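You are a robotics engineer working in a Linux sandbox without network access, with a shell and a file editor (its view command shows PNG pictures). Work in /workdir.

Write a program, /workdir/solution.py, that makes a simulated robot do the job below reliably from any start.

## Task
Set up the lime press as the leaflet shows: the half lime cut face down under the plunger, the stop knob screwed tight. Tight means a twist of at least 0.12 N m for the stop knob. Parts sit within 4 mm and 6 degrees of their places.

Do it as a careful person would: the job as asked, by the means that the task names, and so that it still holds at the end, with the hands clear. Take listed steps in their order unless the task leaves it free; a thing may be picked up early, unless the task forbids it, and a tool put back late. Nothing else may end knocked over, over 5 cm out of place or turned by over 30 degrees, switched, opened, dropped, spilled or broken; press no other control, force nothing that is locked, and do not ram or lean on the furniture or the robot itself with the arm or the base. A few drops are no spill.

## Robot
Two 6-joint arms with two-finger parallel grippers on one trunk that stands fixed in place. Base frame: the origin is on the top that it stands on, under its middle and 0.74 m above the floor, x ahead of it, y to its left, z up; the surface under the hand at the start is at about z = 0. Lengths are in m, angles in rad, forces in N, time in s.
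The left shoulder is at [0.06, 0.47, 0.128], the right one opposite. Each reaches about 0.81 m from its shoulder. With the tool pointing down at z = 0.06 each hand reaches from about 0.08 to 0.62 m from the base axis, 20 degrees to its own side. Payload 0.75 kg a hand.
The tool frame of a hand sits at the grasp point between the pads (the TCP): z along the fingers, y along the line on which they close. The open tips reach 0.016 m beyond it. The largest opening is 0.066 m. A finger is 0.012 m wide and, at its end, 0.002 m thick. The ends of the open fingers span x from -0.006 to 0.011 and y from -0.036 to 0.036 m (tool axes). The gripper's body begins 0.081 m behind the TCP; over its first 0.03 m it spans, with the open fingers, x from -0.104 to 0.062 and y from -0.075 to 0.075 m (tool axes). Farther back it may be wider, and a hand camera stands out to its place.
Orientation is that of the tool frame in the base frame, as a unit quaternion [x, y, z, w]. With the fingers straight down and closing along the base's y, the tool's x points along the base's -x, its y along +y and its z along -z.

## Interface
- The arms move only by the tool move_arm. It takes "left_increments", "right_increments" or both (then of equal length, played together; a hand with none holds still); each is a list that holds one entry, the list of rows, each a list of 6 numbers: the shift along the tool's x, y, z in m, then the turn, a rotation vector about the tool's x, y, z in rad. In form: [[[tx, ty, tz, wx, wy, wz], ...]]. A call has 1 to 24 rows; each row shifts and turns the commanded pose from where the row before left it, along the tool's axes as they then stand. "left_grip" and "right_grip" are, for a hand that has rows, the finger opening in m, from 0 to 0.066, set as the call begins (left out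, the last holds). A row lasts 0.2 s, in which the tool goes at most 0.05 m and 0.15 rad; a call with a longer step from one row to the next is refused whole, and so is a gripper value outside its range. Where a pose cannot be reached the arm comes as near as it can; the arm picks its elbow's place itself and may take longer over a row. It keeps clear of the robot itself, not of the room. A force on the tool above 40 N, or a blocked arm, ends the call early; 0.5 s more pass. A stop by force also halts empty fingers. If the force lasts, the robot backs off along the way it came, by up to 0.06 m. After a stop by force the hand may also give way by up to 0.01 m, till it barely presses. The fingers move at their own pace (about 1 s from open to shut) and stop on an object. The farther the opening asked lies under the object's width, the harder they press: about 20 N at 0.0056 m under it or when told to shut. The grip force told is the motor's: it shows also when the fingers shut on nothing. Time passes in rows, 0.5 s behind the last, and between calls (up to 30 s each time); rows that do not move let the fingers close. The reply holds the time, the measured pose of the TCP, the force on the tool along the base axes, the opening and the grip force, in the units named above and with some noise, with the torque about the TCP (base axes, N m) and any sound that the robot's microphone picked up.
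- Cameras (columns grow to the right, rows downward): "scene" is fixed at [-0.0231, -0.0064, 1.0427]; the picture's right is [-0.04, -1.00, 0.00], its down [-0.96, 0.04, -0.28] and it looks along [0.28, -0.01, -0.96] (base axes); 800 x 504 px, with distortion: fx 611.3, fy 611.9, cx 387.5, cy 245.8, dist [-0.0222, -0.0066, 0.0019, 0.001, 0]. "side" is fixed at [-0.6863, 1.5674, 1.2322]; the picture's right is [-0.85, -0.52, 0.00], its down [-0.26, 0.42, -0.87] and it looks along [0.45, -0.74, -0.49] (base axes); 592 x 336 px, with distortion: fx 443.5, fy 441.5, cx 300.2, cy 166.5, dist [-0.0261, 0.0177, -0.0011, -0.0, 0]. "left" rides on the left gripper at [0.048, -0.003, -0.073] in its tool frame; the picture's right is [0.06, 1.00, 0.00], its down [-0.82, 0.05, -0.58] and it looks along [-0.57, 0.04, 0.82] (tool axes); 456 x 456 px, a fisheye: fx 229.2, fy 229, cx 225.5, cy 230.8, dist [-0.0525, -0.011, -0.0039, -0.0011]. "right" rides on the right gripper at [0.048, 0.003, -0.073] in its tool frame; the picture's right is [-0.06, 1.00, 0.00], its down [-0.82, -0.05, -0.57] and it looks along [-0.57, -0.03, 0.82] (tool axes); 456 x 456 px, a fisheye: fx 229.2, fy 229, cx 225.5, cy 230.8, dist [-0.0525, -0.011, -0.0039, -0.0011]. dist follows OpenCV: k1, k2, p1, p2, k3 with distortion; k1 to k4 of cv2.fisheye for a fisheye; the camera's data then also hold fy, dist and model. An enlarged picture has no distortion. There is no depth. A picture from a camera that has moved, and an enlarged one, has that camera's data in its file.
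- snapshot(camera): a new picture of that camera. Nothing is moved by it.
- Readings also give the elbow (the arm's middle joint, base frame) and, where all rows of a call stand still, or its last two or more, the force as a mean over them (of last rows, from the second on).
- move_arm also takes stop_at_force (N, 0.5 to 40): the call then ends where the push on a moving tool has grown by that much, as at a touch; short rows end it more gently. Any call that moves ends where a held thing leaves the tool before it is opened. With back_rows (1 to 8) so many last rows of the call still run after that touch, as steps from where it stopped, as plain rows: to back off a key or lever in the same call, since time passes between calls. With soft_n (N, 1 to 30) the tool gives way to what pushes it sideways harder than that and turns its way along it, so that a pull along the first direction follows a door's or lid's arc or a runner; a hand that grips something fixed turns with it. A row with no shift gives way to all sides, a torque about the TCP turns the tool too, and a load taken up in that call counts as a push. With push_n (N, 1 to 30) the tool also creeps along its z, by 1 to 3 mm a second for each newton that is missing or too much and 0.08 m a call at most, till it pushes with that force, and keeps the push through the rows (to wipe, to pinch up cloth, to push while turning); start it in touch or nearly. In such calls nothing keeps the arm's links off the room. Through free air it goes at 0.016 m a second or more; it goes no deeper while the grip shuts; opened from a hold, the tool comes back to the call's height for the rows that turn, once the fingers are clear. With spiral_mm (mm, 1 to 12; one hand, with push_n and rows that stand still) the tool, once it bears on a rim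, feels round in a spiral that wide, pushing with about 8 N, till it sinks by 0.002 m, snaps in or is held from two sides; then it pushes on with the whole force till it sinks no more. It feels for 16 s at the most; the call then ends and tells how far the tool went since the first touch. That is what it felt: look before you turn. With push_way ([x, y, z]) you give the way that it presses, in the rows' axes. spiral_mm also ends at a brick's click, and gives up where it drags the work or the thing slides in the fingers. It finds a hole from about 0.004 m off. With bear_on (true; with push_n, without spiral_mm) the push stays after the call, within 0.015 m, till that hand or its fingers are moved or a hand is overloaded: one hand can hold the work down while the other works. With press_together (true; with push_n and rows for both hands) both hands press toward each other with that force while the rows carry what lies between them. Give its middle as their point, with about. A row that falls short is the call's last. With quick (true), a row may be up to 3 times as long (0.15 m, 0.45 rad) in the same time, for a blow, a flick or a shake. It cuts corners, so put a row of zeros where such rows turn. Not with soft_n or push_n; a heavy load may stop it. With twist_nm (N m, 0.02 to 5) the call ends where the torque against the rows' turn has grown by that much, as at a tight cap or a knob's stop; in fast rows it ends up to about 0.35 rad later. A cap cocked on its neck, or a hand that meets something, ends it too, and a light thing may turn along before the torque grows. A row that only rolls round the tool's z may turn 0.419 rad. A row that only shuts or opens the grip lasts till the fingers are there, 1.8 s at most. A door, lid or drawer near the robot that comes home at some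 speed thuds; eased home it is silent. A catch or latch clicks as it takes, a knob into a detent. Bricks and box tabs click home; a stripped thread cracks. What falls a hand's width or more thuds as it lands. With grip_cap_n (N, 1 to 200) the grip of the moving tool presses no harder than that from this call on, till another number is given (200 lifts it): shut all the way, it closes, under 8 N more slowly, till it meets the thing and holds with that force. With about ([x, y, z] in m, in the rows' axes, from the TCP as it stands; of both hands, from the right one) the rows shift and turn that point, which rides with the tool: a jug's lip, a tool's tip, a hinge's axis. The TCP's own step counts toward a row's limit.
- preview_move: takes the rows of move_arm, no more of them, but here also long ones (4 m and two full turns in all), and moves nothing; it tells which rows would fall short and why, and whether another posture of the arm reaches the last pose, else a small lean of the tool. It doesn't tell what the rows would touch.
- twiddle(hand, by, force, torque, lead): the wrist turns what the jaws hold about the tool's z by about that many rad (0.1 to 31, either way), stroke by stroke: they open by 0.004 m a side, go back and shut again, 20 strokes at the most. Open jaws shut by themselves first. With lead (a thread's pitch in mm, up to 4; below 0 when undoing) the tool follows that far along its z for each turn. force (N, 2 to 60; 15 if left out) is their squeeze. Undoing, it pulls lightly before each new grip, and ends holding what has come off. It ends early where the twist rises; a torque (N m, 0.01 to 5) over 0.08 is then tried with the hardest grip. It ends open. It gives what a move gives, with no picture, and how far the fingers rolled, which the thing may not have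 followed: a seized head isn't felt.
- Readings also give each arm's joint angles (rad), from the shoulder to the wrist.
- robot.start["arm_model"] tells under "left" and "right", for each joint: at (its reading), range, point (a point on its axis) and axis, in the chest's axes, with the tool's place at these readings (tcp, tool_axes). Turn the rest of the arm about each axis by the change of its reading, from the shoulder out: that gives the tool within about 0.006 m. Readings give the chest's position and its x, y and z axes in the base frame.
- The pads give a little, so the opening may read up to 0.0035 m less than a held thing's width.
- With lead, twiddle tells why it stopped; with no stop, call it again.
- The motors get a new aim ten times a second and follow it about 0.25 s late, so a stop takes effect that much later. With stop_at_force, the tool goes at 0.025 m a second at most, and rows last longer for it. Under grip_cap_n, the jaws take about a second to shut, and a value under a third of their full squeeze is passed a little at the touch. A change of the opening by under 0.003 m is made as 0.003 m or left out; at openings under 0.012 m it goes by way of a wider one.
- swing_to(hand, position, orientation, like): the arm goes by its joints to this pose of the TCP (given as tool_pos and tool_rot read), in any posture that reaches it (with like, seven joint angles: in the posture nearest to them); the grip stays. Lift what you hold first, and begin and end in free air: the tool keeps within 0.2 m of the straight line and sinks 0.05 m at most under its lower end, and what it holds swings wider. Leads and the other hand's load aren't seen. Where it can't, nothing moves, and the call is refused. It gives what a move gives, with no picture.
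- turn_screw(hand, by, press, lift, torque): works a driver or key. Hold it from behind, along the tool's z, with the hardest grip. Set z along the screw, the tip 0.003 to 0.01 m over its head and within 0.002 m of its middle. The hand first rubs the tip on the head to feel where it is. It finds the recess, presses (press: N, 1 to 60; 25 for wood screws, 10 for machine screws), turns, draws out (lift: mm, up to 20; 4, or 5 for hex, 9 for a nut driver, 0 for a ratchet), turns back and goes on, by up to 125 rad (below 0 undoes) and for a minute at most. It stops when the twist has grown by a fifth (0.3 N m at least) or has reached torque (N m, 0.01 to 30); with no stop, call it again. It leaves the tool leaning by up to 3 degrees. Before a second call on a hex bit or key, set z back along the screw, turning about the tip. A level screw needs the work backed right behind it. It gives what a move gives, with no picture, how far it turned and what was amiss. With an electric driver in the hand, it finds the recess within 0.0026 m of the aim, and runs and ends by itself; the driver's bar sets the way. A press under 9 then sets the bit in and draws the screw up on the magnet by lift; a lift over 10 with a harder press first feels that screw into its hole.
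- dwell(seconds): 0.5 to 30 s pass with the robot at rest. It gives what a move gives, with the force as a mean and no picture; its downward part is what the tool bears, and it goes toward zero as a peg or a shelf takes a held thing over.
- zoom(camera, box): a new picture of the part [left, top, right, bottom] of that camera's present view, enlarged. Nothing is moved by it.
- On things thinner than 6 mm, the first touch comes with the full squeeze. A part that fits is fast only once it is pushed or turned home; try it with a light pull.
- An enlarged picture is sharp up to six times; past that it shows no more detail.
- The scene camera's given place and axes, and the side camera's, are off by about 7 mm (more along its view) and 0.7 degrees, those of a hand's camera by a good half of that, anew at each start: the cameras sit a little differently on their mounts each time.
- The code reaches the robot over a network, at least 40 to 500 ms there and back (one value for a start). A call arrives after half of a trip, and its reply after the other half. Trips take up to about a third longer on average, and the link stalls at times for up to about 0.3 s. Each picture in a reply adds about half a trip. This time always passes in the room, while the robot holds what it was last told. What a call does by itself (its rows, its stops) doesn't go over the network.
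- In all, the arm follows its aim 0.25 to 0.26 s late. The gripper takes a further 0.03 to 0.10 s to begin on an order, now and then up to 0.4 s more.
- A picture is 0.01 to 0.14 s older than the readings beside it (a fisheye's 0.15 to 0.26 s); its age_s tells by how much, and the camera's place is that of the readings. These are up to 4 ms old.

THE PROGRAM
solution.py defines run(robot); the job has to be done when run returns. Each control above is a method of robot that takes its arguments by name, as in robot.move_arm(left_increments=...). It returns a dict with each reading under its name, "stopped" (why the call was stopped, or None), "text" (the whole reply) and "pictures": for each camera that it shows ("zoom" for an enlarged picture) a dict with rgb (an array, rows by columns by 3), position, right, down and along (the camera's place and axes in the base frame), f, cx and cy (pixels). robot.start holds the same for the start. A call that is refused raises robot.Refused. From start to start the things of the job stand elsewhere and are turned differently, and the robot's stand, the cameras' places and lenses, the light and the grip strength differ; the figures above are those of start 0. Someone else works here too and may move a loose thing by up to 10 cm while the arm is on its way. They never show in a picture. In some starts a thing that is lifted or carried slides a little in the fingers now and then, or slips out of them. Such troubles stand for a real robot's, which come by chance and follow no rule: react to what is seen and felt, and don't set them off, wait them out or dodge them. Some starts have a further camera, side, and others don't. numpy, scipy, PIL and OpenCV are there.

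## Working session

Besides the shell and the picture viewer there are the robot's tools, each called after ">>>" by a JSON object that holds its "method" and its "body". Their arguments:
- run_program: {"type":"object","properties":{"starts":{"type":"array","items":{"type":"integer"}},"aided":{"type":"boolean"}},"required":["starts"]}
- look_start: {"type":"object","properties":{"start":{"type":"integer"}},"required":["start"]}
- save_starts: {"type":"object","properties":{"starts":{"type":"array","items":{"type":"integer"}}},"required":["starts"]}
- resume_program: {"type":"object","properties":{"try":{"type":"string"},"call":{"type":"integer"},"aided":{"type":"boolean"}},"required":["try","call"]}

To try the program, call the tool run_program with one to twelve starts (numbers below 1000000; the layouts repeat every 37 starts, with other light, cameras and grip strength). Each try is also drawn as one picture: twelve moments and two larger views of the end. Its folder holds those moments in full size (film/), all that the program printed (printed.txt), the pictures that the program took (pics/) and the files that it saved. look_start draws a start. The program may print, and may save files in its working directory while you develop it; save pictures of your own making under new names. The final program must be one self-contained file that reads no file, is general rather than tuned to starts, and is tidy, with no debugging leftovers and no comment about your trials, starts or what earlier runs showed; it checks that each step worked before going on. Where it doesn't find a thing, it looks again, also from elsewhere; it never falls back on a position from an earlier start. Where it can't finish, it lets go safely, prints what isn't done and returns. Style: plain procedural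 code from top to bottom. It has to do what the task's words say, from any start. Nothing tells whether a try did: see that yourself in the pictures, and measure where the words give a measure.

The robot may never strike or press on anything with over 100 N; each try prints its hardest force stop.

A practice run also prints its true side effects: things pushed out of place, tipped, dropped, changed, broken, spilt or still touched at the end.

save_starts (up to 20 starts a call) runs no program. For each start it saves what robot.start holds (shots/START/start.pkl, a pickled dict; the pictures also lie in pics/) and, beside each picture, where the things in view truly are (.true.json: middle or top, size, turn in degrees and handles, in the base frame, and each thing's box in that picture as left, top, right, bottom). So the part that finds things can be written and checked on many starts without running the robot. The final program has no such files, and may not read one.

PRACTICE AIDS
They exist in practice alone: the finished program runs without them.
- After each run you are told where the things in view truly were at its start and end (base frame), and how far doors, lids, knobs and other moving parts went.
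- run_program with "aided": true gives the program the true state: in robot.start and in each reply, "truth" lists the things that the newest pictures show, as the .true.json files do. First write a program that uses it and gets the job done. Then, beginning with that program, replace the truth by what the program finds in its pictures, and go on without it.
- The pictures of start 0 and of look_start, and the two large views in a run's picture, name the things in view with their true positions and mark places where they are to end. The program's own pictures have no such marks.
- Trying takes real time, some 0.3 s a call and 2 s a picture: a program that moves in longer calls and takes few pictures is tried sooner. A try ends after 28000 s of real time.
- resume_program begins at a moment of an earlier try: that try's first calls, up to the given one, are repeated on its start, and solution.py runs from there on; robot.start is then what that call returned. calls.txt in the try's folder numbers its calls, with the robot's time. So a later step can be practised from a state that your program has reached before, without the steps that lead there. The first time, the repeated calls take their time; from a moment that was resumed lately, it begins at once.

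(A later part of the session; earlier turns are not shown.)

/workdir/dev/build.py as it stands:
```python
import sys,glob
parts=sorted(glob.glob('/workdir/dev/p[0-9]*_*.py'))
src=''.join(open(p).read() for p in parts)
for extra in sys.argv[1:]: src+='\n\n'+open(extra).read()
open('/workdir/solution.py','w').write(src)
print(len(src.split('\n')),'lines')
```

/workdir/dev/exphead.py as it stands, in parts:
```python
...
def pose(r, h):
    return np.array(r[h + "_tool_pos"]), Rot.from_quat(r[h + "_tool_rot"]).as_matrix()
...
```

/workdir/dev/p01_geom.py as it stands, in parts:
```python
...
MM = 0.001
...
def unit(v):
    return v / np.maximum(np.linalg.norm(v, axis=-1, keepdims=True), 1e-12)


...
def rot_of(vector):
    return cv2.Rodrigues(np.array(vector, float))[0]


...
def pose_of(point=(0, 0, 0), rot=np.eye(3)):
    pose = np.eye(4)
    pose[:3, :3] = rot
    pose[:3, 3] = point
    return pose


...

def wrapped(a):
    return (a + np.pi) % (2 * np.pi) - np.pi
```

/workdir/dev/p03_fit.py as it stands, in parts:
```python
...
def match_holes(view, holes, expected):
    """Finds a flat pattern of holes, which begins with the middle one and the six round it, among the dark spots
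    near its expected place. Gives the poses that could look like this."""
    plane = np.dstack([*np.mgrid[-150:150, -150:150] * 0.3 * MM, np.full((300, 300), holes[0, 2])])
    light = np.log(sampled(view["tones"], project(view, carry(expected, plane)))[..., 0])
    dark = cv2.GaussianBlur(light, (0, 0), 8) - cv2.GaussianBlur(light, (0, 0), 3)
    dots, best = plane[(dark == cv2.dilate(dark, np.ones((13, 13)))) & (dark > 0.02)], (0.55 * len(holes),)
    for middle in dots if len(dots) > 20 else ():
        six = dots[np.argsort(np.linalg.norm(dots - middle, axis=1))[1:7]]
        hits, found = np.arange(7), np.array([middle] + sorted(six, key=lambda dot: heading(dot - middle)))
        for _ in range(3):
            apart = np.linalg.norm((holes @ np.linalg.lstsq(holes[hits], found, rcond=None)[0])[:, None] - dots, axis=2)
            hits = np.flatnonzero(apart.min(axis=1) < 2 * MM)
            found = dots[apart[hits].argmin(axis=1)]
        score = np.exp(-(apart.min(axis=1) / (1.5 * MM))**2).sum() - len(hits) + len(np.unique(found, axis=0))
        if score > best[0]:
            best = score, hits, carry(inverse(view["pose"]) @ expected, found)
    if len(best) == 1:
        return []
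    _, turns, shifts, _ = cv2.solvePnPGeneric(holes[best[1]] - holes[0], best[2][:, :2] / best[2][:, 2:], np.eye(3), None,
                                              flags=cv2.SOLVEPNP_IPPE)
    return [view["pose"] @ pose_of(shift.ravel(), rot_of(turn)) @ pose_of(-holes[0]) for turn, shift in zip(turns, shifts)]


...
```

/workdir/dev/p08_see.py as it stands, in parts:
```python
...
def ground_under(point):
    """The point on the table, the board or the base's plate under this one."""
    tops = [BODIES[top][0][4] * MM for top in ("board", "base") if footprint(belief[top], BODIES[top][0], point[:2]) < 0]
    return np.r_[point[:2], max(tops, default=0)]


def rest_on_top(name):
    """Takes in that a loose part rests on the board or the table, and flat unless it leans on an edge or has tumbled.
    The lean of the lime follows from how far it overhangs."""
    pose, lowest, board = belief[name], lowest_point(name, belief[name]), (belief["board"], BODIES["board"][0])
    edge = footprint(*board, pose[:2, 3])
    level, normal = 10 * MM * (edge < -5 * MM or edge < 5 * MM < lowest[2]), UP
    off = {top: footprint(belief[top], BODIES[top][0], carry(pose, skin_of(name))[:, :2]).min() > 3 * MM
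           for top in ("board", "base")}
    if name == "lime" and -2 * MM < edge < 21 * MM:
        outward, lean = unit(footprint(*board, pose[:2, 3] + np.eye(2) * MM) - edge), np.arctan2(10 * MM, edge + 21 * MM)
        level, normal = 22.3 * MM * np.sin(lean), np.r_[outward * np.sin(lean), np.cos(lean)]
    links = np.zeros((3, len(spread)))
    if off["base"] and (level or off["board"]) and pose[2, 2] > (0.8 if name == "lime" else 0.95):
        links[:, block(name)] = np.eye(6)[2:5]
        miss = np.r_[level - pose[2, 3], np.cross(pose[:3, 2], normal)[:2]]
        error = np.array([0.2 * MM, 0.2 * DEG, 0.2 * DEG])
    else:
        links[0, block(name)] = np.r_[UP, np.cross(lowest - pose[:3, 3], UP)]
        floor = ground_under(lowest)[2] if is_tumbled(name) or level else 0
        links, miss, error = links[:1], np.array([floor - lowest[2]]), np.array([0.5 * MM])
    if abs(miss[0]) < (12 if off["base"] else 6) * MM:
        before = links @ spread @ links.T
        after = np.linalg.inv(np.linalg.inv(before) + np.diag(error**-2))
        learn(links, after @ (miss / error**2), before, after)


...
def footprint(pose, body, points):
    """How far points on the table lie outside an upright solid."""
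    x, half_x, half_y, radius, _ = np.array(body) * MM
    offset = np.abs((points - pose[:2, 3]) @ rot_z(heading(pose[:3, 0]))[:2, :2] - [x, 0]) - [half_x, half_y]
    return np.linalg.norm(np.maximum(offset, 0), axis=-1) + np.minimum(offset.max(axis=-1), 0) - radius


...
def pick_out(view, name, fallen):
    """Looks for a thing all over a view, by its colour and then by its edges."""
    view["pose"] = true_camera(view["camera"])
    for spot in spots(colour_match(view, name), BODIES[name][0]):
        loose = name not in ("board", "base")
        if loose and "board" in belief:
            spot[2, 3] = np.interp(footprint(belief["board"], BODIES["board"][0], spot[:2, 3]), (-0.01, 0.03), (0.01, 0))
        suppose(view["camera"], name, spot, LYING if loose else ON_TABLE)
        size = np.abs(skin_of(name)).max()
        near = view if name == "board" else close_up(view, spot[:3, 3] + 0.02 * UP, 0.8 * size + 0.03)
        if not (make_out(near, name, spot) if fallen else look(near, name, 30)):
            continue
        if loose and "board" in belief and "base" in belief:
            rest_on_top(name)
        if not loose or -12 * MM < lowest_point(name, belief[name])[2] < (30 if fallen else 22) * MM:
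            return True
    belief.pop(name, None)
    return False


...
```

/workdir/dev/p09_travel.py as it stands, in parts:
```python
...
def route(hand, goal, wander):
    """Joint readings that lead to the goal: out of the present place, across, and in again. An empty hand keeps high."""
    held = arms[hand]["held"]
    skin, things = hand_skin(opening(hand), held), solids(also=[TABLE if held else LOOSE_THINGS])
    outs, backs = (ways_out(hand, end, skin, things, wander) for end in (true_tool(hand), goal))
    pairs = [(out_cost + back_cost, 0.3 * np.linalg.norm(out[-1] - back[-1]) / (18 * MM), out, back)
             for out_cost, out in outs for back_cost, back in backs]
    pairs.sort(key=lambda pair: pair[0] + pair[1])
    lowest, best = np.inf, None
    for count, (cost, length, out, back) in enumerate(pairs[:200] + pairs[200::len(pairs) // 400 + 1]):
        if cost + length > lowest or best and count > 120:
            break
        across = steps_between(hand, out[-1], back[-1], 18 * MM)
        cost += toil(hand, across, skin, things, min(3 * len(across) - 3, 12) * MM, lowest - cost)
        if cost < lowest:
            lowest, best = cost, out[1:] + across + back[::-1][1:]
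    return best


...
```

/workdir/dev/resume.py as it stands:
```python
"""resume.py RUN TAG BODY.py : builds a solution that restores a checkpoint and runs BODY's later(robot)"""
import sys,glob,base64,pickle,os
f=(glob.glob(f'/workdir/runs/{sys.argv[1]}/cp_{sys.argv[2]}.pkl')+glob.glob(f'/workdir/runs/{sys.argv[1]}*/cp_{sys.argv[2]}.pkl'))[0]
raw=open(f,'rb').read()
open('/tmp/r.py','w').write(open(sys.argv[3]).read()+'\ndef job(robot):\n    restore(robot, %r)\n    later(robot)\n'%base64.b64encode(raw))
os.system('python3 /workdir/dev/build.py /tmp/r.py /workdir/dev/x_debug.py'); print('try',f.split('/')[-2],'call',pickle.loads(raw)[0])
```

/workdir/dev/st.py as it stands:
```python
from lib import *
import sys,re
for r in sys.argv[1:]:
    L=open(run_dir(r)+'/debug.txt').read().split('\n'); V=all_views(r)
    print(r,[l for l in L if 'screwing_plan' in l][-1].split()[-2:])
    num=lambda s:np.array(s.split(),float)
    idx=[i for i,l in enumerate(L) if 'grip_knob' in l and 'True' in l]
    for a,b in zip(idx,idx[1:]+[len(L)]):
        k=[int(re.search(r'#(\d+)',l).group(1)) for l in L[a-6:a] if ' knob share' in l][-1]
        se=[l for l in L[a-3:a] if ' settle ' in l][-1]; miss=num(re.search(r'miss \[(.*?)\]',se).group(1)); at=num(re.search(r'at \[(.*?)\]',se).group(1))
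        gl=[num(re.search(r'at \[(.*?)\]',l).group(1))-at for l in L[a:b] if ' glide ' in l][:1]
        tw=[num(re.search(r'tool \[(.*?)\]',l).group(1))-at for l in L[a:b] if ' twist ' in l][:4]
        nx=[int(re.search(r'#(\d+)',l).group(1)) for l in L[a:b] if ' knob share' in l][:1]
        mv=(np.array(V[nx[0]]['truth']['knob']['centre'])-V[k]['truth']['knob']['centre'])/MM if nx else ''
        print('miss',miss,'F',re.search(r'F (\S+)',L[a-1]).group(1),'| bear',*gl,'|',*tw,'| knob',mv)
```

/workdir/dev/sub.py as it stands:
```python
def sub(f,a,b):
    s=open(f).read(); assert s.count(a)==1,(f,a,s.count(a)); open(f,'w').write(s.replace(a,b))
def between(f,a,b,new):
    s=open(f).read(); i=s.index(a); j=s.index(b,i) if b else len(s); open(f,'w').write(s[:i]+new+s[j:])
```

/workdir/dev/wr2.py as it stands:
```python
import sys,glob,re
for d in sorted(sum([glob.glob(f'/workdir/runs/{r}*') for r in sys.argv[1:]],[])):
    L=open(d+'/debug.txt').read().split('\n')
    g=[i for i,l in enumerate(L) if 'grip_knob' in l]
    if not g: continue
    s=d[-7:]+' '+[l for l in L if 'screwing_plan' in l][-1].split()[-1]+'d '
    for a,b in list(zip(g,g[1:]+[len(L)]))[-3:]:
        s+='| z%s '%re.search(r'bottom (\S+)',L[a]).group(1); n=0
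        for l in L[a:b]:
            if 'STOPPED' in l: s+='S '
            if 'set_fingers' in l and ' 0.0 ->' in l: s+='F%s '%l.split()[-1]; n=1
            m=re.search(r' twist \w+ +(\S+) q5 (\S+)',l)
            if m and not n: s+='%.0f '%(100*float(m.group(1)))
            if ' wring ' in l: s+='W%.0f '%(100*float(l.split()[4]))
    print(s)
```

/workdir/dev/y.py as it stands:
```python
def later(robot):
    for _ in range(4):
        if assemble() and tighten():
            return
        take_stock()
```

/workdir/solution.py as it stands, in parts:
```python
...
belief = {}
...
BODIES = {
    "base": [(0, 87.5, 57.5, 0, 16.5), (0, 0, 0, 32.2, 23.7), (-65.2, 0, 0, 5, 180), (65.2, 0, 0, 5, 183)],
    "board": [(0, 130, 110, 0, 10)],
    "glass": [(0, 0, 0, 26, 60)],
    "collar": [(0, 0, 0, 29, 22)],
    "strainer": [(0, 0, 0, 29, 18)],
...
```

>>> {"method": "resume_program", "body": {"try": "040_start77", "call": 197, "aided": true}}

```text
start 77: the program ran to its end; ended at 1054 s after 328 calls; force stops 0; side effects: none; picture: runs/043_start77/film.png
truly, at the start (base frame, m): lime press base middle [0.33, 0.038, 0.092], turned -33.0 degrees; juice glass middle [0.19, -0.107, 0.03], turned 7.0 degrees; drip collar middle [0.328, -0.358, 0.021], turned 114.0 degrees; pip strainer middle [0.234, -0.428, 0.009], turned 19.0 degrees; half lime middle [0.191, -0.26, 0.013], turned -178.0 degrees; plunger bar middle [0.403, -0.172, 0.042], turned 180.0 degrees; stop knob middle [0.374, -0.275, 0.024], turned 54.0 degrees; press board middle [0.345, -0.271, 0.005], turned -92.0 degrees
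truly, at the end (base frame, m): lime press base middle [0.329, 0.024, 0.092], turned -42.0 degrees; juice glass middle [0.329, 0.023, 0.048], turned 38.0 degrees; drip collar middle [0.329, 0.023, 0.082], turned 36.0 degrees; pip strainer middle [0.33, 0.022, 0.095], turned -101.0 degrees; half lime middle [0.329, 0.024, 0.112], turned 111.0 degrees; plunger bar middle [0.328, 0.024, 0.157], turned 138.0 degrees; stop knob middle [0.377, -0.02, 0.186], turned 124.0 degrees; press board middle [0.345, -0.271, 0.005], turned -92.0 degrees
```

```bash
cd /workdir/dev && python3 resume.py 040_start72 screw y.py
```

```text
1860 lines
try 040_start72 call 188
```

>>> {"method": "resume_program", "body": {"try": "040_start72", "call": 188, "aided": true}}

```text
start 72: the program ran to its end; ended at 1170 s after 350 calls; force stops 0; side effects: none; picture: runs/044_start72/film.png
truly, at the start (base frame, m): lime press base middle [0.291, 0.084, 0.092], turned -92.0 degrees; juice glass middle [0.181, -0.158, 0.03], turned -65.0 degrees; drip collar middle [0.397, -0.111, 0.021], turned 60.0 degrees; pip strainer middle [0.168, -0.06, 0.009], turned 97.0 degrees; half lime middle [0.24, -0.33, 0.018], turned 152.0 degrees; plunger bar middle [0.485, -0.248, 0.038], turned 5.0 degrees; stop knob middle [0.358, -0.202, 0.024], turned -112.0 degrees; press board middle [0.344, -0.184, 0.005], turned -93.0 degrees; lime press leaflet middle [0.585, 0.142, 0.133], turned -90.0 degrees
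truly, at the end (base frame, m): lime press base middle [0.286, 0.083, 0.092], turned -95.0 degrees; juice glass middle [0.284, 0.084, 0.048], turned -73.0 degrees; drip collar middle [0.283, 0.084, 0.082], turned 72.0 degrees; pip strainer middle [0.284, 0.083, 0.095], turned 162.0 degrees; half lime middle [0.286, 0.083, 0.112], turned -50.0 degrees; plunger bar middle [0.286, 0.084, 0.157], turned 85.0 degrees; stop knob middle [0.28, 0.018, 0.186], turned -132.0 degrees
```

```bash
cd /workdir/dev && python3 st.py 043_start77 044_start72 | sed 's/  */ /g; s/\[ /[/g'; python3 wr2.py 043 044; for r in 043 044; do ./L $r | grep -v screwing_plan; done
```

```text
043_start77 ['right', '9']
miss [-0.1 0.3 0.8] F 9.9 | bear [-1.2 -0.9 0.7] | [-1.7 1. 0.4] [-0.1 -0.7 -2.5] [-0.6 -2.9 -5.7] [-0.1 -3.8 -6. ] | knob [-1. -4. -1.]
miss [0.6 0.1 -0.3] F 9.2 | bear [-0.1 -0.4 -0.5] | [-0.5 1.2 -1.3] [0.9 -0.7 -3.6] [-0.5 -1.7 -4.4] [0.4 -1.6 -4.6] | knob [-1. -3. 0.]
miss [0.5 0. -0.7] F 9.5 | bear [0.1 -0.8 0.1] | [-1.1 -0.1 -0.7] [0.5 -3. -4.2] [0.2 -3.8 -6.7] [0.2 -4.2 -7.3] | knob [-1. -5. -1.]
miss [0.2 -0.1 0.5] F 10.1 | bear [0. -0.3 0.3] | [-0.7 -0.8 -0.3] [-0.2 -2.1 -3.6] [-0.8 -2.3 -5.5] [-0.2 -2.2 -5.8] | knob [-1. -3. -1.]
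miss [-0.1 -0.5 -0.1] F 10.3 | bear [0.2 -0.8 -0.1] | [-0.6 -0.5 -0.7] [-0.8 -2.8 -4.1] [-1.1 -1.7 -6.4] [-0.5 -2.1 -6.3] | knob [-2. -3. -1.]
miss [-0.2 -0.1 0.4] F 10.0 | bear [-0.4 -0.3 -0.3] | [-1. -0.1 -0.9] [-0.4 -1.9 -3.5] [-1.1 -1. -5.7] [-0.6 -1.4 -6.1] | knob [-1. -3. -1.]
miss [0.5 -0.3 -0.8] F 9.5 | bear [0.2 -0.6 -0.7] | [-0.1 0.1 -1.6] [0.6 -1.1 -0.9] [-0.2 -1. -1.9] [0.5 -0.3 -1.5] | knob [0. -1. 0.]
miss [0.5 0.2 1.2] F 9.1 | bear [-0.1 -0.4 0.8] | [-0.1 0.5 0.6] [1. 0.5 1.4] [0.2 -0.1 0.9] [0.2 -0.3 0.7] | knob [0. 0. -1.]
miss [0.7 0.2 -0.5] F 9.4 | bear [-0.2 -1.1 0.1] | [-0.3 -1.2 0.1] [-0.4 -1.2 0.1] [-0.4 -1.2 0.1] | knob 
044_start72 ['left', '0']
miss [0.7 -0.2 -0.1] F 10.4 | bear [0.4 0.2 0.6] | [1. -0.6 0.5] [-1.4 -1.7 0.6] [-2. -1.6 0.4] [-1.9 -0.7 0.3] | knob [-2. 0. -1.]
miss [-0.8 -0.3 -0.1] F 10.4 | bear [-0.5 0.3 0.2] | [0.6 -0.5 -0.1] [-0.5 -1.7 0. ] [-1.1 -1. -0.2] [-1.1 -0.8 -0.3] | knob [-1. 0. 0.]
miss [0.4 -0.3 0.5] F 9.5 | bear [0.4 0.6 0.6] | [1.8 -0.5 0.4] [-2.6 -2.7 0.3] [-3.9 -2. 0.1] [-4.3 -0.9 -0.2] | knob [-3. -1. -1.]
miss [0.5 -0.5 0.7] F 9.7 | bear [0.8 0.6 -0.1] | [1.9 -0.7 -0.2] [0.4 -2.3 0. ] [-0.8 -1.2 -0.5] [-0.6 -0.5 -0.7] | knob [-1. 0. -1.]
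miss [-0.9 -1. 0.2] F 9.5 | bear [-0.9 0. 0.2] | [0.8 -1.1 0. ] [-1.9 -2.7 -0.3] [-2.7 -2.1 -0.6] [-2.8 -1.6 -0.7] | knob [-2. 0. -1.]
miss [-0.7 0.3 0. ] F 9.3 | bear [-0.4 0.4 0.2] | [0.3 0.3 -0.1] [-0.2 -0.3 -0.2] [-0.6 0. -0.6] [-0.6 0.2 -0.6] | knob [0. 0. -1.]
miss [-0.3 -0.6 0.9] F 9.9 | bear [-0.4 0.1 0.1] | [0.7 -0.7 0. ] [-0.1 -1.8 0. ] [-1.1 -1.3 0. ] [-1. -0.6 -0.3] | knob [0. 0. -1.]
miss [-0.6 -0.6 -0.4] F 10.2 | bear [-0.4 -0.1 -0.1] | [0.7 -0.7 -0.6] [0.2 -1.2 -0.5] [0. -0.9 -0.6] [0. -0.9 -0.6] | knob [0. 0. 0.]
miss [-0.5 -0.3 -0.5] F 9.8 | bear [-0.4 0.4 0.3] | [-0.3 0.4 0.4] [-0.3 0.4 0.3] [-0.3 0.4 0.3] [-0.4 0.5 0.1] | knob 
start77 9d | z173.5 6 8 3 8 F9.1 | z173.2 4 6 S -16 F31.7 W30 F9.4 | z173.4 F31.7 W43 
start72 0d | z174.0 6 6 6 4 F10.2 | z173.4 8 S -7 F32.3 W20 F9.8 | z173.3 F31.8 W34 
 438.6 CHECKPOINT screw 197
 944.0 STOPPED move_arm stopped in row 15 (right hand): the torque grew by the amount asked
 985.0 c284 wring  0.303 q5 1.03 lag 0.061 tool [368.9 -20.1 198.8] 
1033.5 c320 wring  0.426 q5 -2.51 lag 0.084 tool [368.2 -20.5 199.9] 
 457.6 CHECKPOINT screw 188
1036.3 STOPPED move_arm stopped in row 7 (left hand): the torque grew by the amount asked
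1091.7 c299 wring left  0.202 q5 -0.74 lag 0.044 tool [290.7  19.  199.3] 
1149.0 c342 wring left  0.339 q5 -2.48 lag 0.053 tool [289.7  20.  199.9] 
```

```bash
cd /workdir/dev && python3 - <<'E'
s=open('p01_geom.py').read().rstrip('\n')+'\n'; open('p01_geom.py','w').write(s)
s=open('p03_fit.py').read()
if not s.startswith('\n'): open('p03_fit.py','w').write('\n\n'+s)
s=open('p01_geom.py').read()
if not s.startswith('"""'):
    open('p01_geom.py','w').write('''"""Sets up the lime press: glass, collar, strainer, half lime, plunger bar, then the stop knob screwed tight.

Things are found by colour and located by fitting their outlines to the pictures. One Kalman filter joins what
the cameras tell of the things and of the arms' own errors. Each step is checked by eye, and done again if need be.
"""
'''+s)
E
python3 build.py; python3 - <<'E'
import ast,re,collections
src=open('/workdir/solution.py').read(); T=ast.parse(src)
loads=collections.Counter(n.id for n in ast.walk(T) if isinstance(n,ast.Name) and isinstance(n.ctx,ast.Load))
for n in T.body:
    names=[n.name] if isinstance(n,ast.FunctionDef) else [t.id for t in getattr(n,'targets',[]) if isinstance(t,ast.Name)]
    for k in names:
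        if not loads[k] and k!='run': print('unused',k)
    if isinstance(n,ast.FunctionDef):
        L={x.id for x in ast.walk(n) if isinstance(x,ast.Name) and isinstance(x.ctx,ast.Load)}
        S={x.id for x in ast.walk(n) if isinstance(x,ast.Name) and isinstance(x.ctx,ast.Store)}|{a.arg for a in n.args.args}
        if S-L-{'_'}: print(n.name,S-L-{'_'})
import builtins
G={k for n in T.body for k in ([n.name] if isinstance(n,ast.FunctionDef) else [t.id for t in getattr(n,'targets',[]) if isinstance(t,ast.Name)])}|{'np','cv2','Rotation'}|set(dir(builtins))
for n in T.body:
    S={x.id for x in ast.walk(n) if isinstance(x,ast.Name) and isinstance(x.ctx,ast.Store)}|{a.arg for x in ast.walk(n) if isinstance(x,ast.arguments) for a in x.args+([x.kwarg] if x.kwarg else [])}|{x.name for x in ast.walk(n) if isinstance(x,ast.FunctionDef)}
    for x in ast.walk(n):
        if isinstance(x,ast.Name) and isinstance(x.ctx,ast.Load) and x.id not in S|G: print('undefined',x.id,x.lineno)
print([ (i+1,len(l)) for i,l in enumerate(src.split('\n')) if len(l)>120])
print(re.findall(r'\n{4,}',src), re.findall(r'truth|open\(|pickle|debug',src))
E
cp ../solution.py clean_v1.py
```

```text
1736 lines
unused wrapped
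[(393, 122), (395, 123), (893, 121), (906, 121), (1044, 121), (1128, 121)]
[] []
```

```bash
cd /workdir/dev && python3 - <<'E'
from sub import *
sub('p01_geom.py','''

def wrapped(a):
    return (a + np.pi) % (2 * np.pi) - np.pi
''','')
sub('p03_fit.py','''    _, turns, shifts, _ = cv2.solvePnPGeneric(holes[best[1]] - holes[0], best[2][:, :2] / best[2][:, 2:], np.eye(3), None,
                                              flags=cv2.SOLVEPNP_IPPE)
    return [view["pose"] @ pose_of(shift.ravel(), rot_of(turn)) @ pose_of(-holes[0]) for turn, shift in zip(turns, shifts)]
''','''    _, hits, rays = best
    _, turns, shifts, _ = cv2.solvePnPGeneric(holes[hits] - holes[0], rays[:, :2] / rays[:, 2:], np.eye(3), None,
                                              flags=cv2.SOLVEPNP_IPPE)
    return [view["pose"] @ pose_of(shift.ravel(), rot_of(turn)) @ pose_of(-holes[0])
            for turn, shift in zip(turns, shifts)]
''')
sub('p08_see.py','''    tops = [BODIES[top][0][4] * MM for top in ("board", "base") if footprint(belief[top], BODIES[top][0], point[:2]) < 0]
''','''    tops = [BODIES[top][0][4] * MM for top in ("board", "base")
            if footprint(belief[top], BODIES[top][0], point[:2]) < 0]
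''')
sub('p08_see.py','''        outward, lean = unit(footprint(*board, pose[:2, 3] + np.eye(2) * MM) - edge), np.arctan2(10 * MM, edge + 21 * MM)
''','''        outward = unit(footprint(*board, pose[:2, 3] + np.eye(2) * MM) - edge)
        lean = np.arctan2(10 * MM, edge + 21 * MM)
''')
sub('p08_see.py','''            spot[2, 3] = np.interp(footprint(belief["board"], BODIES["board"][0], spot[:2, 3]), (-0.01, 0.03), (0.01, 0))
''','''            edge = footprint(belief["board"], BODIES["board"][0], spot[:2, 3])
            spot[2, 3] = np.interp(edge, (-0.01, 0.03), (0.01, 0))
''')
sub('p09_travel.py','''"""Joint readings that lead to the goal: out of the present place, across, and in again. An empty hand keeps high."""''','''"""Joint readings that lead to the goal: out of this place, across, and in again. An empty hand keeps high."""''')
E
python3 build.py; cp ../solution.py clean_v1.py; python3 -c "
import ast;ast.parse(open('/workdir/solution.py').read())"; awk 'length>120' ../solution.py; sed -n 70,90p ../solution.py
```

```text
1737 lines
def angle_between(a, b):
    return np.arccos(np.clip(unit(a) @ unit(b), -1, 1))


def turn_onto(a, b):
    """The least rotation that takes direction a to direction b."""
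    return rot_of(unit(np.cross(a, b)) * angle_between(a, b))


def heading(v):
    return np.arctan2(v[1], v[0])


# ---------------------------------------------------------------- the arms' geometry

SHOULDER = {"left": np.array([0.06, 0.47, 0.128]), "right": np.array([0.06, -0.47, 0.128])}
READ_SIGNS = {"left": np.array([-1, 1, 1, -1, 1, -1]), "right": np.ones(6)}
UPPER_ARM = np.array([0.0595, 0, 0.3])
FOREARM = 0.3
HAND_LENGTH = 0.1998
STRETCH = 0.6005
```

>>> {"method": "run_program", "body": {"starts": [306,307,308,309,310,311,312,313,314,315,316,317]}}

```text
start 306: the program ran to its end; ended at 1304 s after 577 calls; force stops 0; side effects: none; picture: runs/045_start306/film.png
truly, at the start (base frame, m): lime press base middle [0.261, 0.081, 0.092], turned -152.0 degrees; juice glass middle [0.324, -0.35, 0.035], turned 82.0 degrees; drip collar middle [0.278, -0.112, 0.021], turned -85.0 degrees; pip strainer middle [0.236, -0.365, 0.009], turned 178.0 degrees; half lime middle [0.405, -0.069, 0.017], turned -80.0 degrees; plunger bar middle [0.499, -0.266, 0.032], turned -113.0 degrees; stop knob middle [0.305, -0.199, 0.024], turned 51.0 degrees; press board middle [0.285, -0.196, 0.005], turned -84.0 degrees; lime press leaflet middle [0.566, 0.161, 0.133], turned -88.0 degrees
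truly, at the end (base frame, m): lime press base middle [0.261, 0.082, 0.092], turned -152.0 degrees; juice glass middle [0.26, 0.081, 0.048], turned -75.0 degrees; drip collar middle [0.26, 0.081, 0.082], turned 26.0 degrees; pip strainer middle [0.26, 0.081, 0.095], turned -28.0 degrees; half lime middle [0.26, 0.082, 0.112], turned 30.0 degrees; plunger bar middle [0.261, 0.082, 0.157], turned -152.0 degrees; stop knob middle [0.203, 0.052, 0.186], turned 94.0 degrees; press board middle [0.285, -0.196, 0.005], turned -84.0 degrees

start 307: the program ran to its end; ended at 1265 s after 573 calls; force stops 0; side effects: none; picture: runs/045_start307/film.png
truly, at the start (base frame, m): lime press base middle [0.202, 0.063, 0.092], turned -98.0 degrees; juice glass middle [0.234, -0.168, 0.04], turned 101.0 degrees; drip collar middle [0.247, -0.426, 0.011], turned -112.0 degrees; pip strainer middle [0.151, -0.308, 0.01], turned -97.0 degrees; half lime middle [0.316, -0.321, 0.023], turned -18.0 degrees; plunger bar middle [0.464, -0.291, 0.032], turned 72.0 degrees; stop knob middle [0.3, -0.255, 0.024], turned -154.0 degrees; press board middle [0.285, -0.25, 0.005], turned -90.0 degrees; lime press leaflet middle [0.528, 0.098, 0.133], turned -93.0 degrees
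truly, at the end (base frame, m): lime press base middle [0.202, 0.062, 0.092], turned -98.0 degrees; juice glass middle [0.203, 0.062, 0.048], turned 108.0 degrees; drip collar middle [0.204, 0.062, 0.082], turned -36.0 degrees; pip strainer middle [0.204, 0.062, 0.095], turned 129.0 degrees; half lime middle [0.203, 0.062, 0.112], turned -154.0 degrees; plunger bar middle [0.201, 0.063, 0.157], turned 82.0 degrees; stop knob middle [0.192, -0.002, 0.186], turned -141.0 degrees; press board middle [0.285, -0.25, 0.005], turned -90.0 degrees

start 308: the program ran to its end; ended at 1110 s after 572 calls; force stops 0; side effects: none; picture: runs/045_start308/film.png
truly, at the start (base frame, m): lime press base middle [0.204, 0.045, 0.092], turned 134.0 degrees; juice glass middle [0.375, -0.038, 0.03], turned 157.0 degrees; drip collar middle [0.188, -0.228, 0.017], turned -72.0 degrees; pip strainer middle [0.196, -0.382, 0.019], turned 12.0 degrees; half lime middle [0.286, -0.164, 0.023], turned 121.0 degrees; plunger bar middle [0.432, -0.379, 0.038], turned 10.0 degrees; stop knob middle [0.31, -0.25, 0.024], turned 70.0 degrees; press board middle [0.305, -0.278, 0.005], turned -97.0 degrees
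truly, at the end (base frame, m): lime press base middle [0.204, 0.045, 0.092], turned 134.0 degrees; juice glass middle [0.204, 0.046, 0.048], turned 123.0 degrees; drip collar middle [0.204, 0.046, 0.082], turned -69.0 degrees; pip strainer middle [0.204, 0.047, 0.095], turned 157.0 degrees; half lime middle [0.204, 0.045, 0.112], turned 104.0 degrees; plunger bar middle [0.204, 0.045, 0.157], turned 134.0 degrees; stop knob middle [0.159, 0.092, 0.186], turned 59.0 degrees; press board middle [0.305, -0.278, 0.005], turned -97.0 degrees

start 309: the program ran to its end; ended at 1087 s after 567 calls; force stops 0; side effects: none; picture: runs/045_start309/film.png
truly, at the start (base frame, m): lime press base middle [0.256, 0.008, 0.092], turned -117.0 degrees; juice glass middle [0.355, -0.388, 0.04], turned 90.0 degrees; drip collar middle [0.27, -0.3, 0.021], turned 90.0 degrees; pip strainer middle [0.234, -0.472, 0.009], turned 126.0 degrees; half lime middle [0.182, -0.23, 0.013], turned 179.0 degrees; plunger bar middle [0.473, -0.386, 0.032], turned -107.0 degrees; stop knob middle [0.357, -0.31, 0.024], turned -45.0 degrees; press board middle [0.335, -0.3, 0.005], turned -90.0 degrees; lime press leaflet middle [0.56, 0.069, 0.133], turned -88.0 degrees
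truly, at the end (base frame, m): lime press base middle [0.255, 0.008, 0.092], turned -117.0 degrees; juice glass middle [0.255, 0.008, 0.048], turned 136.0 degrees; drip collar middle [0.255, 0.009, 0.082], turned 129.0 degrees; pip strainer middle [0.255, 0.009, 0.095], turned -63.0 degrees; half lime middle [0.255, 0.009, 0.112], turned 91.0 degrees; plunger bar middle [0.256, 0.009, 0.157], turned 63.0 degrees; stop knob middle [0.225, -0.05, 0.186], turned -87.0 degrees; press board middle [0.335, -0.3, 0.005], turned -90.0 degrees

start 310: the program ran to its end; ended at 1283 s after 578 calls; force stops 0; side effects: none; picture: runs/045_start310/film.png
truly, at the start (base frame, m): lime press base middle [0.256, -0.002, 0.092], turned -76.0 degrees; juice glass middle [0.13, -0.166, 0.03], turned -53.0 degrees; drip collar middle [0.465, -0.287, 0.011], turned 36.0 degrees; pip strainer middle [0.259, -0.421, 0.009], turned 22.0 degrees; half lime middle [0.268, -0.166, 0.023], turned 169.0 degrees; plunger bar middle [0.375, -0.314, 0.042], turned 88.0 degrees; stop knob middle [0.302, -0.229, 0.024], turned 120.0 degrees; lime press leaflet middle [0.536, 0.091, 0.133], turned -82.0 degrees; press board middle [0.285, -0.25, 0.005], turned -90.0 degrees
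truly, at the end (base frame, m): lime press base middle [0.258, -0.003, 0.092], turned -78.0 degrees; juice glass middle [0.258, -0.004, 0.048], turned -27.0 degrees; drip collar middle [0.259, -0.004, 0.082], turned 115.0 degrees; pip strainer middle [0.259, -0.003, 0.095], turned 160.0 degrees; half lime middle [0.258, -0.004, 0.112], turned -174.0 degrees; plunger bar middle [0.258, -0.003, 0.157], turned -78.0 degrees; stop knob middle [0.271, -0.067, 0.186], turned 154.0 degrees; press board middle [0.285, -0.25, 0.005], turned -90.0 degrees

start 311: the program ran to its end; ended at 1343 s after 651 calls; force stops 0; side effects: none; picture: runs/045_start311/film.png
truly, at the start (base frame, m): lime press base middle [0.252, 0.041, 0.092], turned -6.0 degrees; juice glass middle [0.398, 0.02, 0.03], turned 25.0 degrees; drip collar middle [0.244, -0.364, 0.021], turned 2.0 degrees; pip strainer middle [0.214, -0.135, 0.019], turned -50.0 degrees; half lime middle [0.379, -0.122, 0.023], turned 47.0 degrees; plunger bar middle [0.496, -0.29, 0.032], turned -95.0 degrees; stop knob middle [0.309, -0.219, 0.024], turned -78.0 degrees; press board middle [0.301, -0.231, 0.005], turned -76.0 degrees; lime press leaflet middle [0.575, 0.104, 0.133], turned -84.0 degrees
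truly, at the end (base frame, m): lime press base middle [0.259, 0.054, 0.092], turned 4.0 degrees; juice glass middle [0.26, 0.053, 0.048], turned 58.0 degrees; drip collar middle [0.259, 0.052, 0.082], turned 77.0 degrees; pip strainer middle [0.26, 0.052, 0.095], turned -22.0 degrees; half lime middle [0.259, 0.052, 0.112], turned -148.0 degrees; plunger bar middle [0.259, 0.053, 0.157], turned -176.0 degrees; stop knob middle [0.324, 0.058, 0.186], turned -24.0 degrees; press board middle [0.301, -0.23, 0.005], turned -76.0 degrees

start 312: the program ran to its end; ended at 1254 s after 558 calls; force stops 0; side effects: none; picture: runs/045_start312/film.png
truly, at the start (base frame, m): lime press base middle [0.268, -0.04, 0.092], turned 111.0 degrees; juice glass middle [0.491, -0.383, 0.03], turned 166.0 degrees; drip collar middle [0.467, -0.305, 0.012], turned 89.0 degrees; pip strainer middle [0.356, -0.401, 0.019], turned 166.0 degrees; half lime middle [0.217, -0.214, 0.02], turned 69.0 degrees; plunger bar middle [0.199, -0.4, 0.032], turned -91.0 degrees; stop knob middle [0.344, -0.326, 0.024], turned 155.0 degrees; press board middle [0.335, -0.3, 0.005], turned -90.0 degrees
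truly, at the end (base frame, m): lime press base middle [0.267, -0.039, 0.092], turned 111.0 degrees; juice glass middle [0.267, -0.039, 0.048], turned -124.0 degrees; drip collar middle [0.267, -0.039, 0.082], turned 159.0 degrees; pip strainer middle [0.267, -0.038, 0.095], turned 146.0 degrees; half lime middle [0.268, -0.038, 0.112], turned -46.0 degrees; plunger bar middle [0.267, -0.039, 0.157], turned 111.0 degrees; stop knob middle [0.243, 0.021, 0.186], turned 170.0 degrees; press board middle [0.335, -0.3, 0.005], turned -90.0 degrees

start 313: the program ran to its end; ended at 1234 s after 432 calls; force stops 0; side effects: none; picture: runs/045_start313/film.png
truly, at the start (base frame, m): lime press base middle [0.168, 0.065, 0.092], turned -95.0 degrees; juice glass middle [0.384, -0.167, 0.03], turned -172.0 degrees; drip collar middle [0.164, -0.104, 0.021], turned -2.0 degrees; pip strainer middle [0.134, -0.272, 0.019], turned 94.0 degrees; half lime middle [0.302, -0.001, 0.013], turned -53.0 degrees; plunger bar middle [0.314, -0.318, 0.042], turned -151.0 degrees; stop knob middle [0.202, -0.226, 0.024], turned 55.0 degrees; lime press leaflet middle [0.499, 0.166, 0.133], turned -89.0 degrees; press board middle [0.226, -0.219, 0.005], turned -92.0 degrees
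truly, at the end (base frame, m): lime press base middle [0.168, 0.065, 0.092], turned -95.0 degrees; juice glass middle [0.169, 0.065, 0.048], turned -123.0 degrees; drip collar middle [0.17, 0.066, 0.082], turned -6.0 degrees; pip strainer middle [0.134, -0.272, 0.019], turned 94.0 degrees; half lime middle [0.302, -0.001, 0.013], turned -53.0 degrees; plunger bar middle [0.314, -0.318, 0.042], turned -151.0 degrees; stop knob middle [0.202, -0.226, 0.024], turned 55.0 degrees; press board middle [0.226, -0.219, 0.005], turned -92.0 degrees; lime press leaflet middle [0.499, 0.166, 0.133], turned -89.0 degrees
Not done: the stop knob is not tight
Not done: the strainer is not in its place
Not done: the lime is not in its place
Not done: the bar is not in its place
Not done: the knob is not in its place

start 314: the program ran to its end; ended at 1280 s after 563 calls; force stops 0; side effects: none; picture: runs/045_start314/film.png
truly, at the start (base frame, m): lime press base middle [0.235, 0.07, 0.092], turned -90.0 degrees; juice glass middle [0.204, -0.305, 0.04], turned -78.0 degrees; drip collar middle [0.193, -0.136, 0.021], turned 153.0 degrees; pip strainer middle [0.119, -0.016, 0.009], turned 70.0 degrees; half lime middle [0.339, 0.024, 0.013], turned -154.0 degrees; plunger bar middle [0.341, -0.215, 0.042], turned -102.0 degrees; stop knob middle [0.241, -0.243, 0.024], turned 77.0 degrees; lime press leaflet middle [0.52, 0.139, 0.133], turned -97.0 degrees; press board middle [0.236, -0.213, 0.005], turned -92.0 degrees
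truly, at the end (base frame, m): lime press base middle [0.239, 0.067, 0.092], turned -93.0 degrees; juice glass middle [0.238, 0.068, 0.048], turned -27.0 degrees; drip collar middle [0.239, 0.067, 0.082], turned 131.0 degrees; pip strainer middle [0.239, 0.068, 0.095], turned 126.0 degrees; half lime middle [0.238, 0.067, 0.112], turned 142.0 degrees; plunger bar middle [0.239, 0.067, 0.157], turned -93.0 degrees; stop knob middle [0.235, 0.002, 0.186], turned 43.0 degrees; press board middle [0.236, -0.213, 0.005], turned -92.0 degrees

start 315: the program ran to its end; ended at 1159 s after 540 calls; force stops 0; side effects: none; picture: runs/045_start315/film.png
truly, at the start (base frame, m): lime press base middle [0.317, 0.008, 0.092], turned 166.0 degrees; juice glass middle [0.496, -0.296, 0.03], turned 82.0 degrees; drip collar middle [0.221, -0.452, 0.017], turned -27.0 degrees; pip strainer middle [0.247, -0.136, 0.009], turned -40.0 degrees; half lime middle [0.496, -0.366, 0.013], turned -13.0 degrees; plunger bar middle [0.398, -0.294, 0.042], turned 84.0 degrees; stop knob middle [0.31, -0.262, 0.024], turned -132.0 degrees; press board middle [0.318, -0.306, 0.005], turned -89.0 degrees
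truly, at the end (base frame, m): lime press base middle [0.315, 0.009, 0.092], turned 165.0 degrees; juice glass middle [0.315, 0.009, 0.048], turned 126.0 degrees; drip collar middle [0.317, 0.009, 0.082], turned 172.0 degrees; pip strainer middle [0.316, 0.009, 0.095], turned -116.0 degrees; half lime middle [0.315, 0.008, 0.112], turned 0.0 degrees; plunger bar middle [0.316, 0.009, 0.157], turned 165.0 degrees; stop knob middle [0.253, 0.026, 0.186], turned -65.0 degrees; press board middle [0.318, -0.306, 0.005], turned -89.0 degrees

start 316: the program ran to its end; ended at 1166 s after 554 calls; force stops 0; side effects: none; picture: runs/045_start316/film.png
truly, at the start (base frame, m): lime press base middle [0.147, 0.092, 0.092], turned -7.0 degrees; juice glass middle [0.112, -0.166, 0.04], turned -169.0 degrees; drip collar middle [0.124, -0.298, 0.017], turned -41.0 degrees; pip strainer middle [0.308, -0.064, 0.016], turned -62.0 degrees; half lime middle [0.288, 0.028, 0.013], turned 71.0 degrees; plunger bar middle [0.267, -0.322, 0.042], turned 89.0 degrees; stop knob middle [0.233, -0.193, 0.024], turned -175.0 degrees; lime press leaflet middle [0.489, 0.151, 0.133], turned -90.0 degrees; press board middle [0.225, -0.208, 0.005], turned -75.0 degrees
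truly, at the end (base frame, m): lime press base middle [0.147, 0.092, 0.092], turned -7.0 degrees; juice glass middle [0.147, 0.091, 0.048], turned 83.0 degrees; drip collar middle [0.146, 0.091, 0.082], turned 165.0 degrees; pip strainer middle [0.146, 0.091, 0.095], turned -1.0 degrees; half lime middle [0.147, 0.092, 0.112], turned 6.0 degrees; plunger bar middle [0.148, 0.092, 0.157], turned -7.0 degrees; stop knob middle [0.211, 0.084, 0.186], turned -43.0 degrees; lime press leaflet middle [0.489, 0.151, 0.133], turned -90.0 degrees; press board middle [0.225, -0.208, 0.005], turned -75.0 degrees

start 317: the program ran to its end; ended at 1116 s after 553 calls; force stops 0; side effects: none; picture: runs/045_start317/film.png
truly, at the start (base frame, m): lime press base middle [0.196, -0.031, 0.092], turned 66.0 degrees; juice glass middle [0.253, -0.469, 0.03], turned -12.0 degrees; drip collar middle [0.377, -0.09, 0.011], turned 120.0 degrees; pip strainer middle [0.452, -0.292, 0.009], turned 54.0 degrees; half lime middle [0.153, -0.305, 0.017], turned -56.0 degrees; plunger bar middle [0.363, -0.28, 0.042], turned -89.0 degrees; stop knob middle [0.291, -0.291, 0.024], turned 49.0 degrees; press board middle [0.285, -0.3, 0.005], turned -90.0 degrees
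truly, at the end (base frame, m): lime press base middle [0.197, -0.03, 0.092], turned 67.0 degrees; juice glass middle [0.196, -0.03, 0.048], turned -105.0 degrees; drip collar middle [0.195, -0.029, 0.082], turned -107.0 degrees; pip strainer middle [0.195, -0.03, 0.095], turned 97.0 degrees; half lime middle [0.195, -0.03, 0.112], turned -151.0 degrees; plunger bar middle [0.197, -0.029, 0.157], turned -113.0 degrees; stop knob middle [0.222, 0.03, 0.186], turned 120.0 degrees; press board middle [0.285, -0.3, 0.005], turned -90.0 degrees
```

View /workdir/runs/045_start313/film.png

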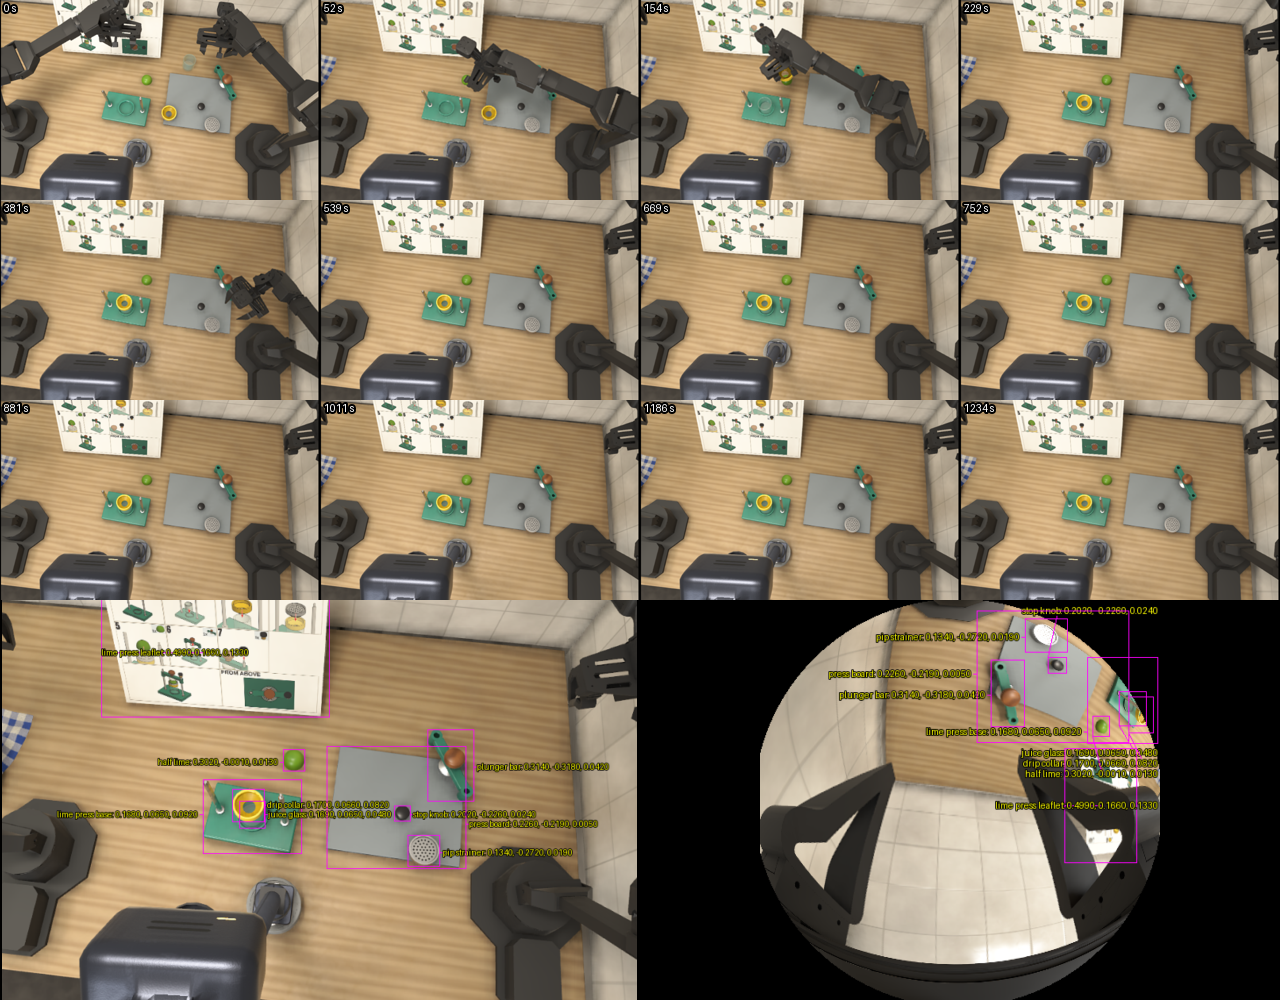

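```bash
cd /workdir/dev; cmp ../solution.py clean_v1.py && echo same; ls ../runs/045_start313 ../runs/045_start313/pics | head -30; sed -n 80,125p ../runs/045_start313/calls.txt | cut -c1-150
```

```text
same
../runs/045_start313:
calls.txt
film
film.png
pics
printed.txt
solution.py

../runs/045_start313/pics:
000_left.json
000_left.png
000_right.json
000_right.png
000_scene.json
000_scene.png
000_side.json
000_side.png
009_scene.json
009_scene.png
010_zoom.json
010_zoom.png
011_scene.json
011_scene.png
012_zoom.json
012_zoom.png
013_zoom.json
013_zoom.png
014_zoom.json
014_zoom.png
015_zoom.json
80 193.6 s move_arm
81 194.5 s swing_to
82 200.8 s move_arm
83 206.4 s move_arm
84 209.1 s move_arm
85 210.1 s swing_to
86 210.3 s snapshot
87 217.7 s move_arm
88 219.1 s move_arm
89 219.3 s snapshot
90 220.2 s snapshot
91 226.8 s move_arm
92 228.2 s move_arm
93 229.1 s swing_to
94 229.3 s snapshot
95 230.7 s zoom
96 240.5 s move_arm
97 244.4 s move_arm
98 244.6 s snapshot
99 245.2 s zoom
100 249.5 s move_arm
101 257.4 s move_arm
102 259.6 s move_arm
103 260.5 s swing_to
104 266.9 s move_arm
105 272.5 s move_arm
106 275.3 s move_arm
107 276.2 s swing_to
108 276.5 s snapshot
109 283.8 s move_arm
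110 285.1 s move_arm
111 285.4 s snapshot
112 286.4 s snapshot
113 293.0 s move_arm
114 294.3 s move_arm
115 295.3 s swing_to
116 295.5 s snapshot
117 297.0 s zoom
118 306.2 s move_arm
119 310.2 s move_arm
120 310.4 s snapshot
121 310.8 s zoom
122 315.4 s move_arm
123 323.3 s move_arm
124 325.6 s move_arm
125 326.6 s swing_to
```

```bash
cd /workdir/dev && echo "SETBACKS = 2" > /tmp/few.py && python3 build.py /tmp/few.py x_debug.py
```

```text
1858 lines
```

>>> {"method": "run_program", "body": {"starts": [313], "aided": true}}

```text
start 313: the program ran to its end; ended at 331 s after 122 calls; force stops 0; side effects: none; picture: runs/046_start313/film.png
truly, at the start (base frame, m): lime press base middle [0.168, 0.065, 0.092], turned -95.0 degrees; juice glass middle [0.384, -0.167, 0.03], turned -172.0 degrees; drip collar middle [0.164, -0.104, 0.021], turned -2.0 degrees; pip strainer middle [0.134, -0.272, 0.019], turned 94.0 degrees; half lime middle [0.302, -0.001, 0.013], turned -53.0 degrees; plunger bar middle [0.314, -0.318, 0.042], turned -151.0 degrees; stop knob middle [0.202, -0.226, 0.024], turned 55.0 degrees; lime press leaflet middle [0.499, 0.166, 0.133], turned -89.0 degrees; press board middle [0.226, -0.219, 0.005], turned -92.0 degrees
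truly, at the end (base frame, m): lime press base middle [0.168, 0.065, 0.092], turned -95.0 degrees; juice glass middle [0.17, 0.064, 0.048], turned -50.0 degrees; drip collar middle [0.17, 0.064, 0.082], turned -6.0 degrees; pip strainer middle [0.134, -0.272, 0.019], turned 94.0 degrees; half lime middle [0.302, -0.001, 0.013], turned -53.0 degrees; plunger bar middle [0.314, -0.318, 0.042], turned -151.0 degrees; stop knob middle [0.202, -0.226, 0.024], turned 55.0 degrees; press board middle [0.226, -0.219, 0.005], turned -92.0 degrees; lime press leaflet middle [0.499, 0.166, 0.133], turned -89.0 degrees
Not done: the stop knob is not tight
Not done: the strainer is not in its place
Not done: the lime is not in its place
Not done: the bar is not in its place
Not done: the knob is not in its place
```

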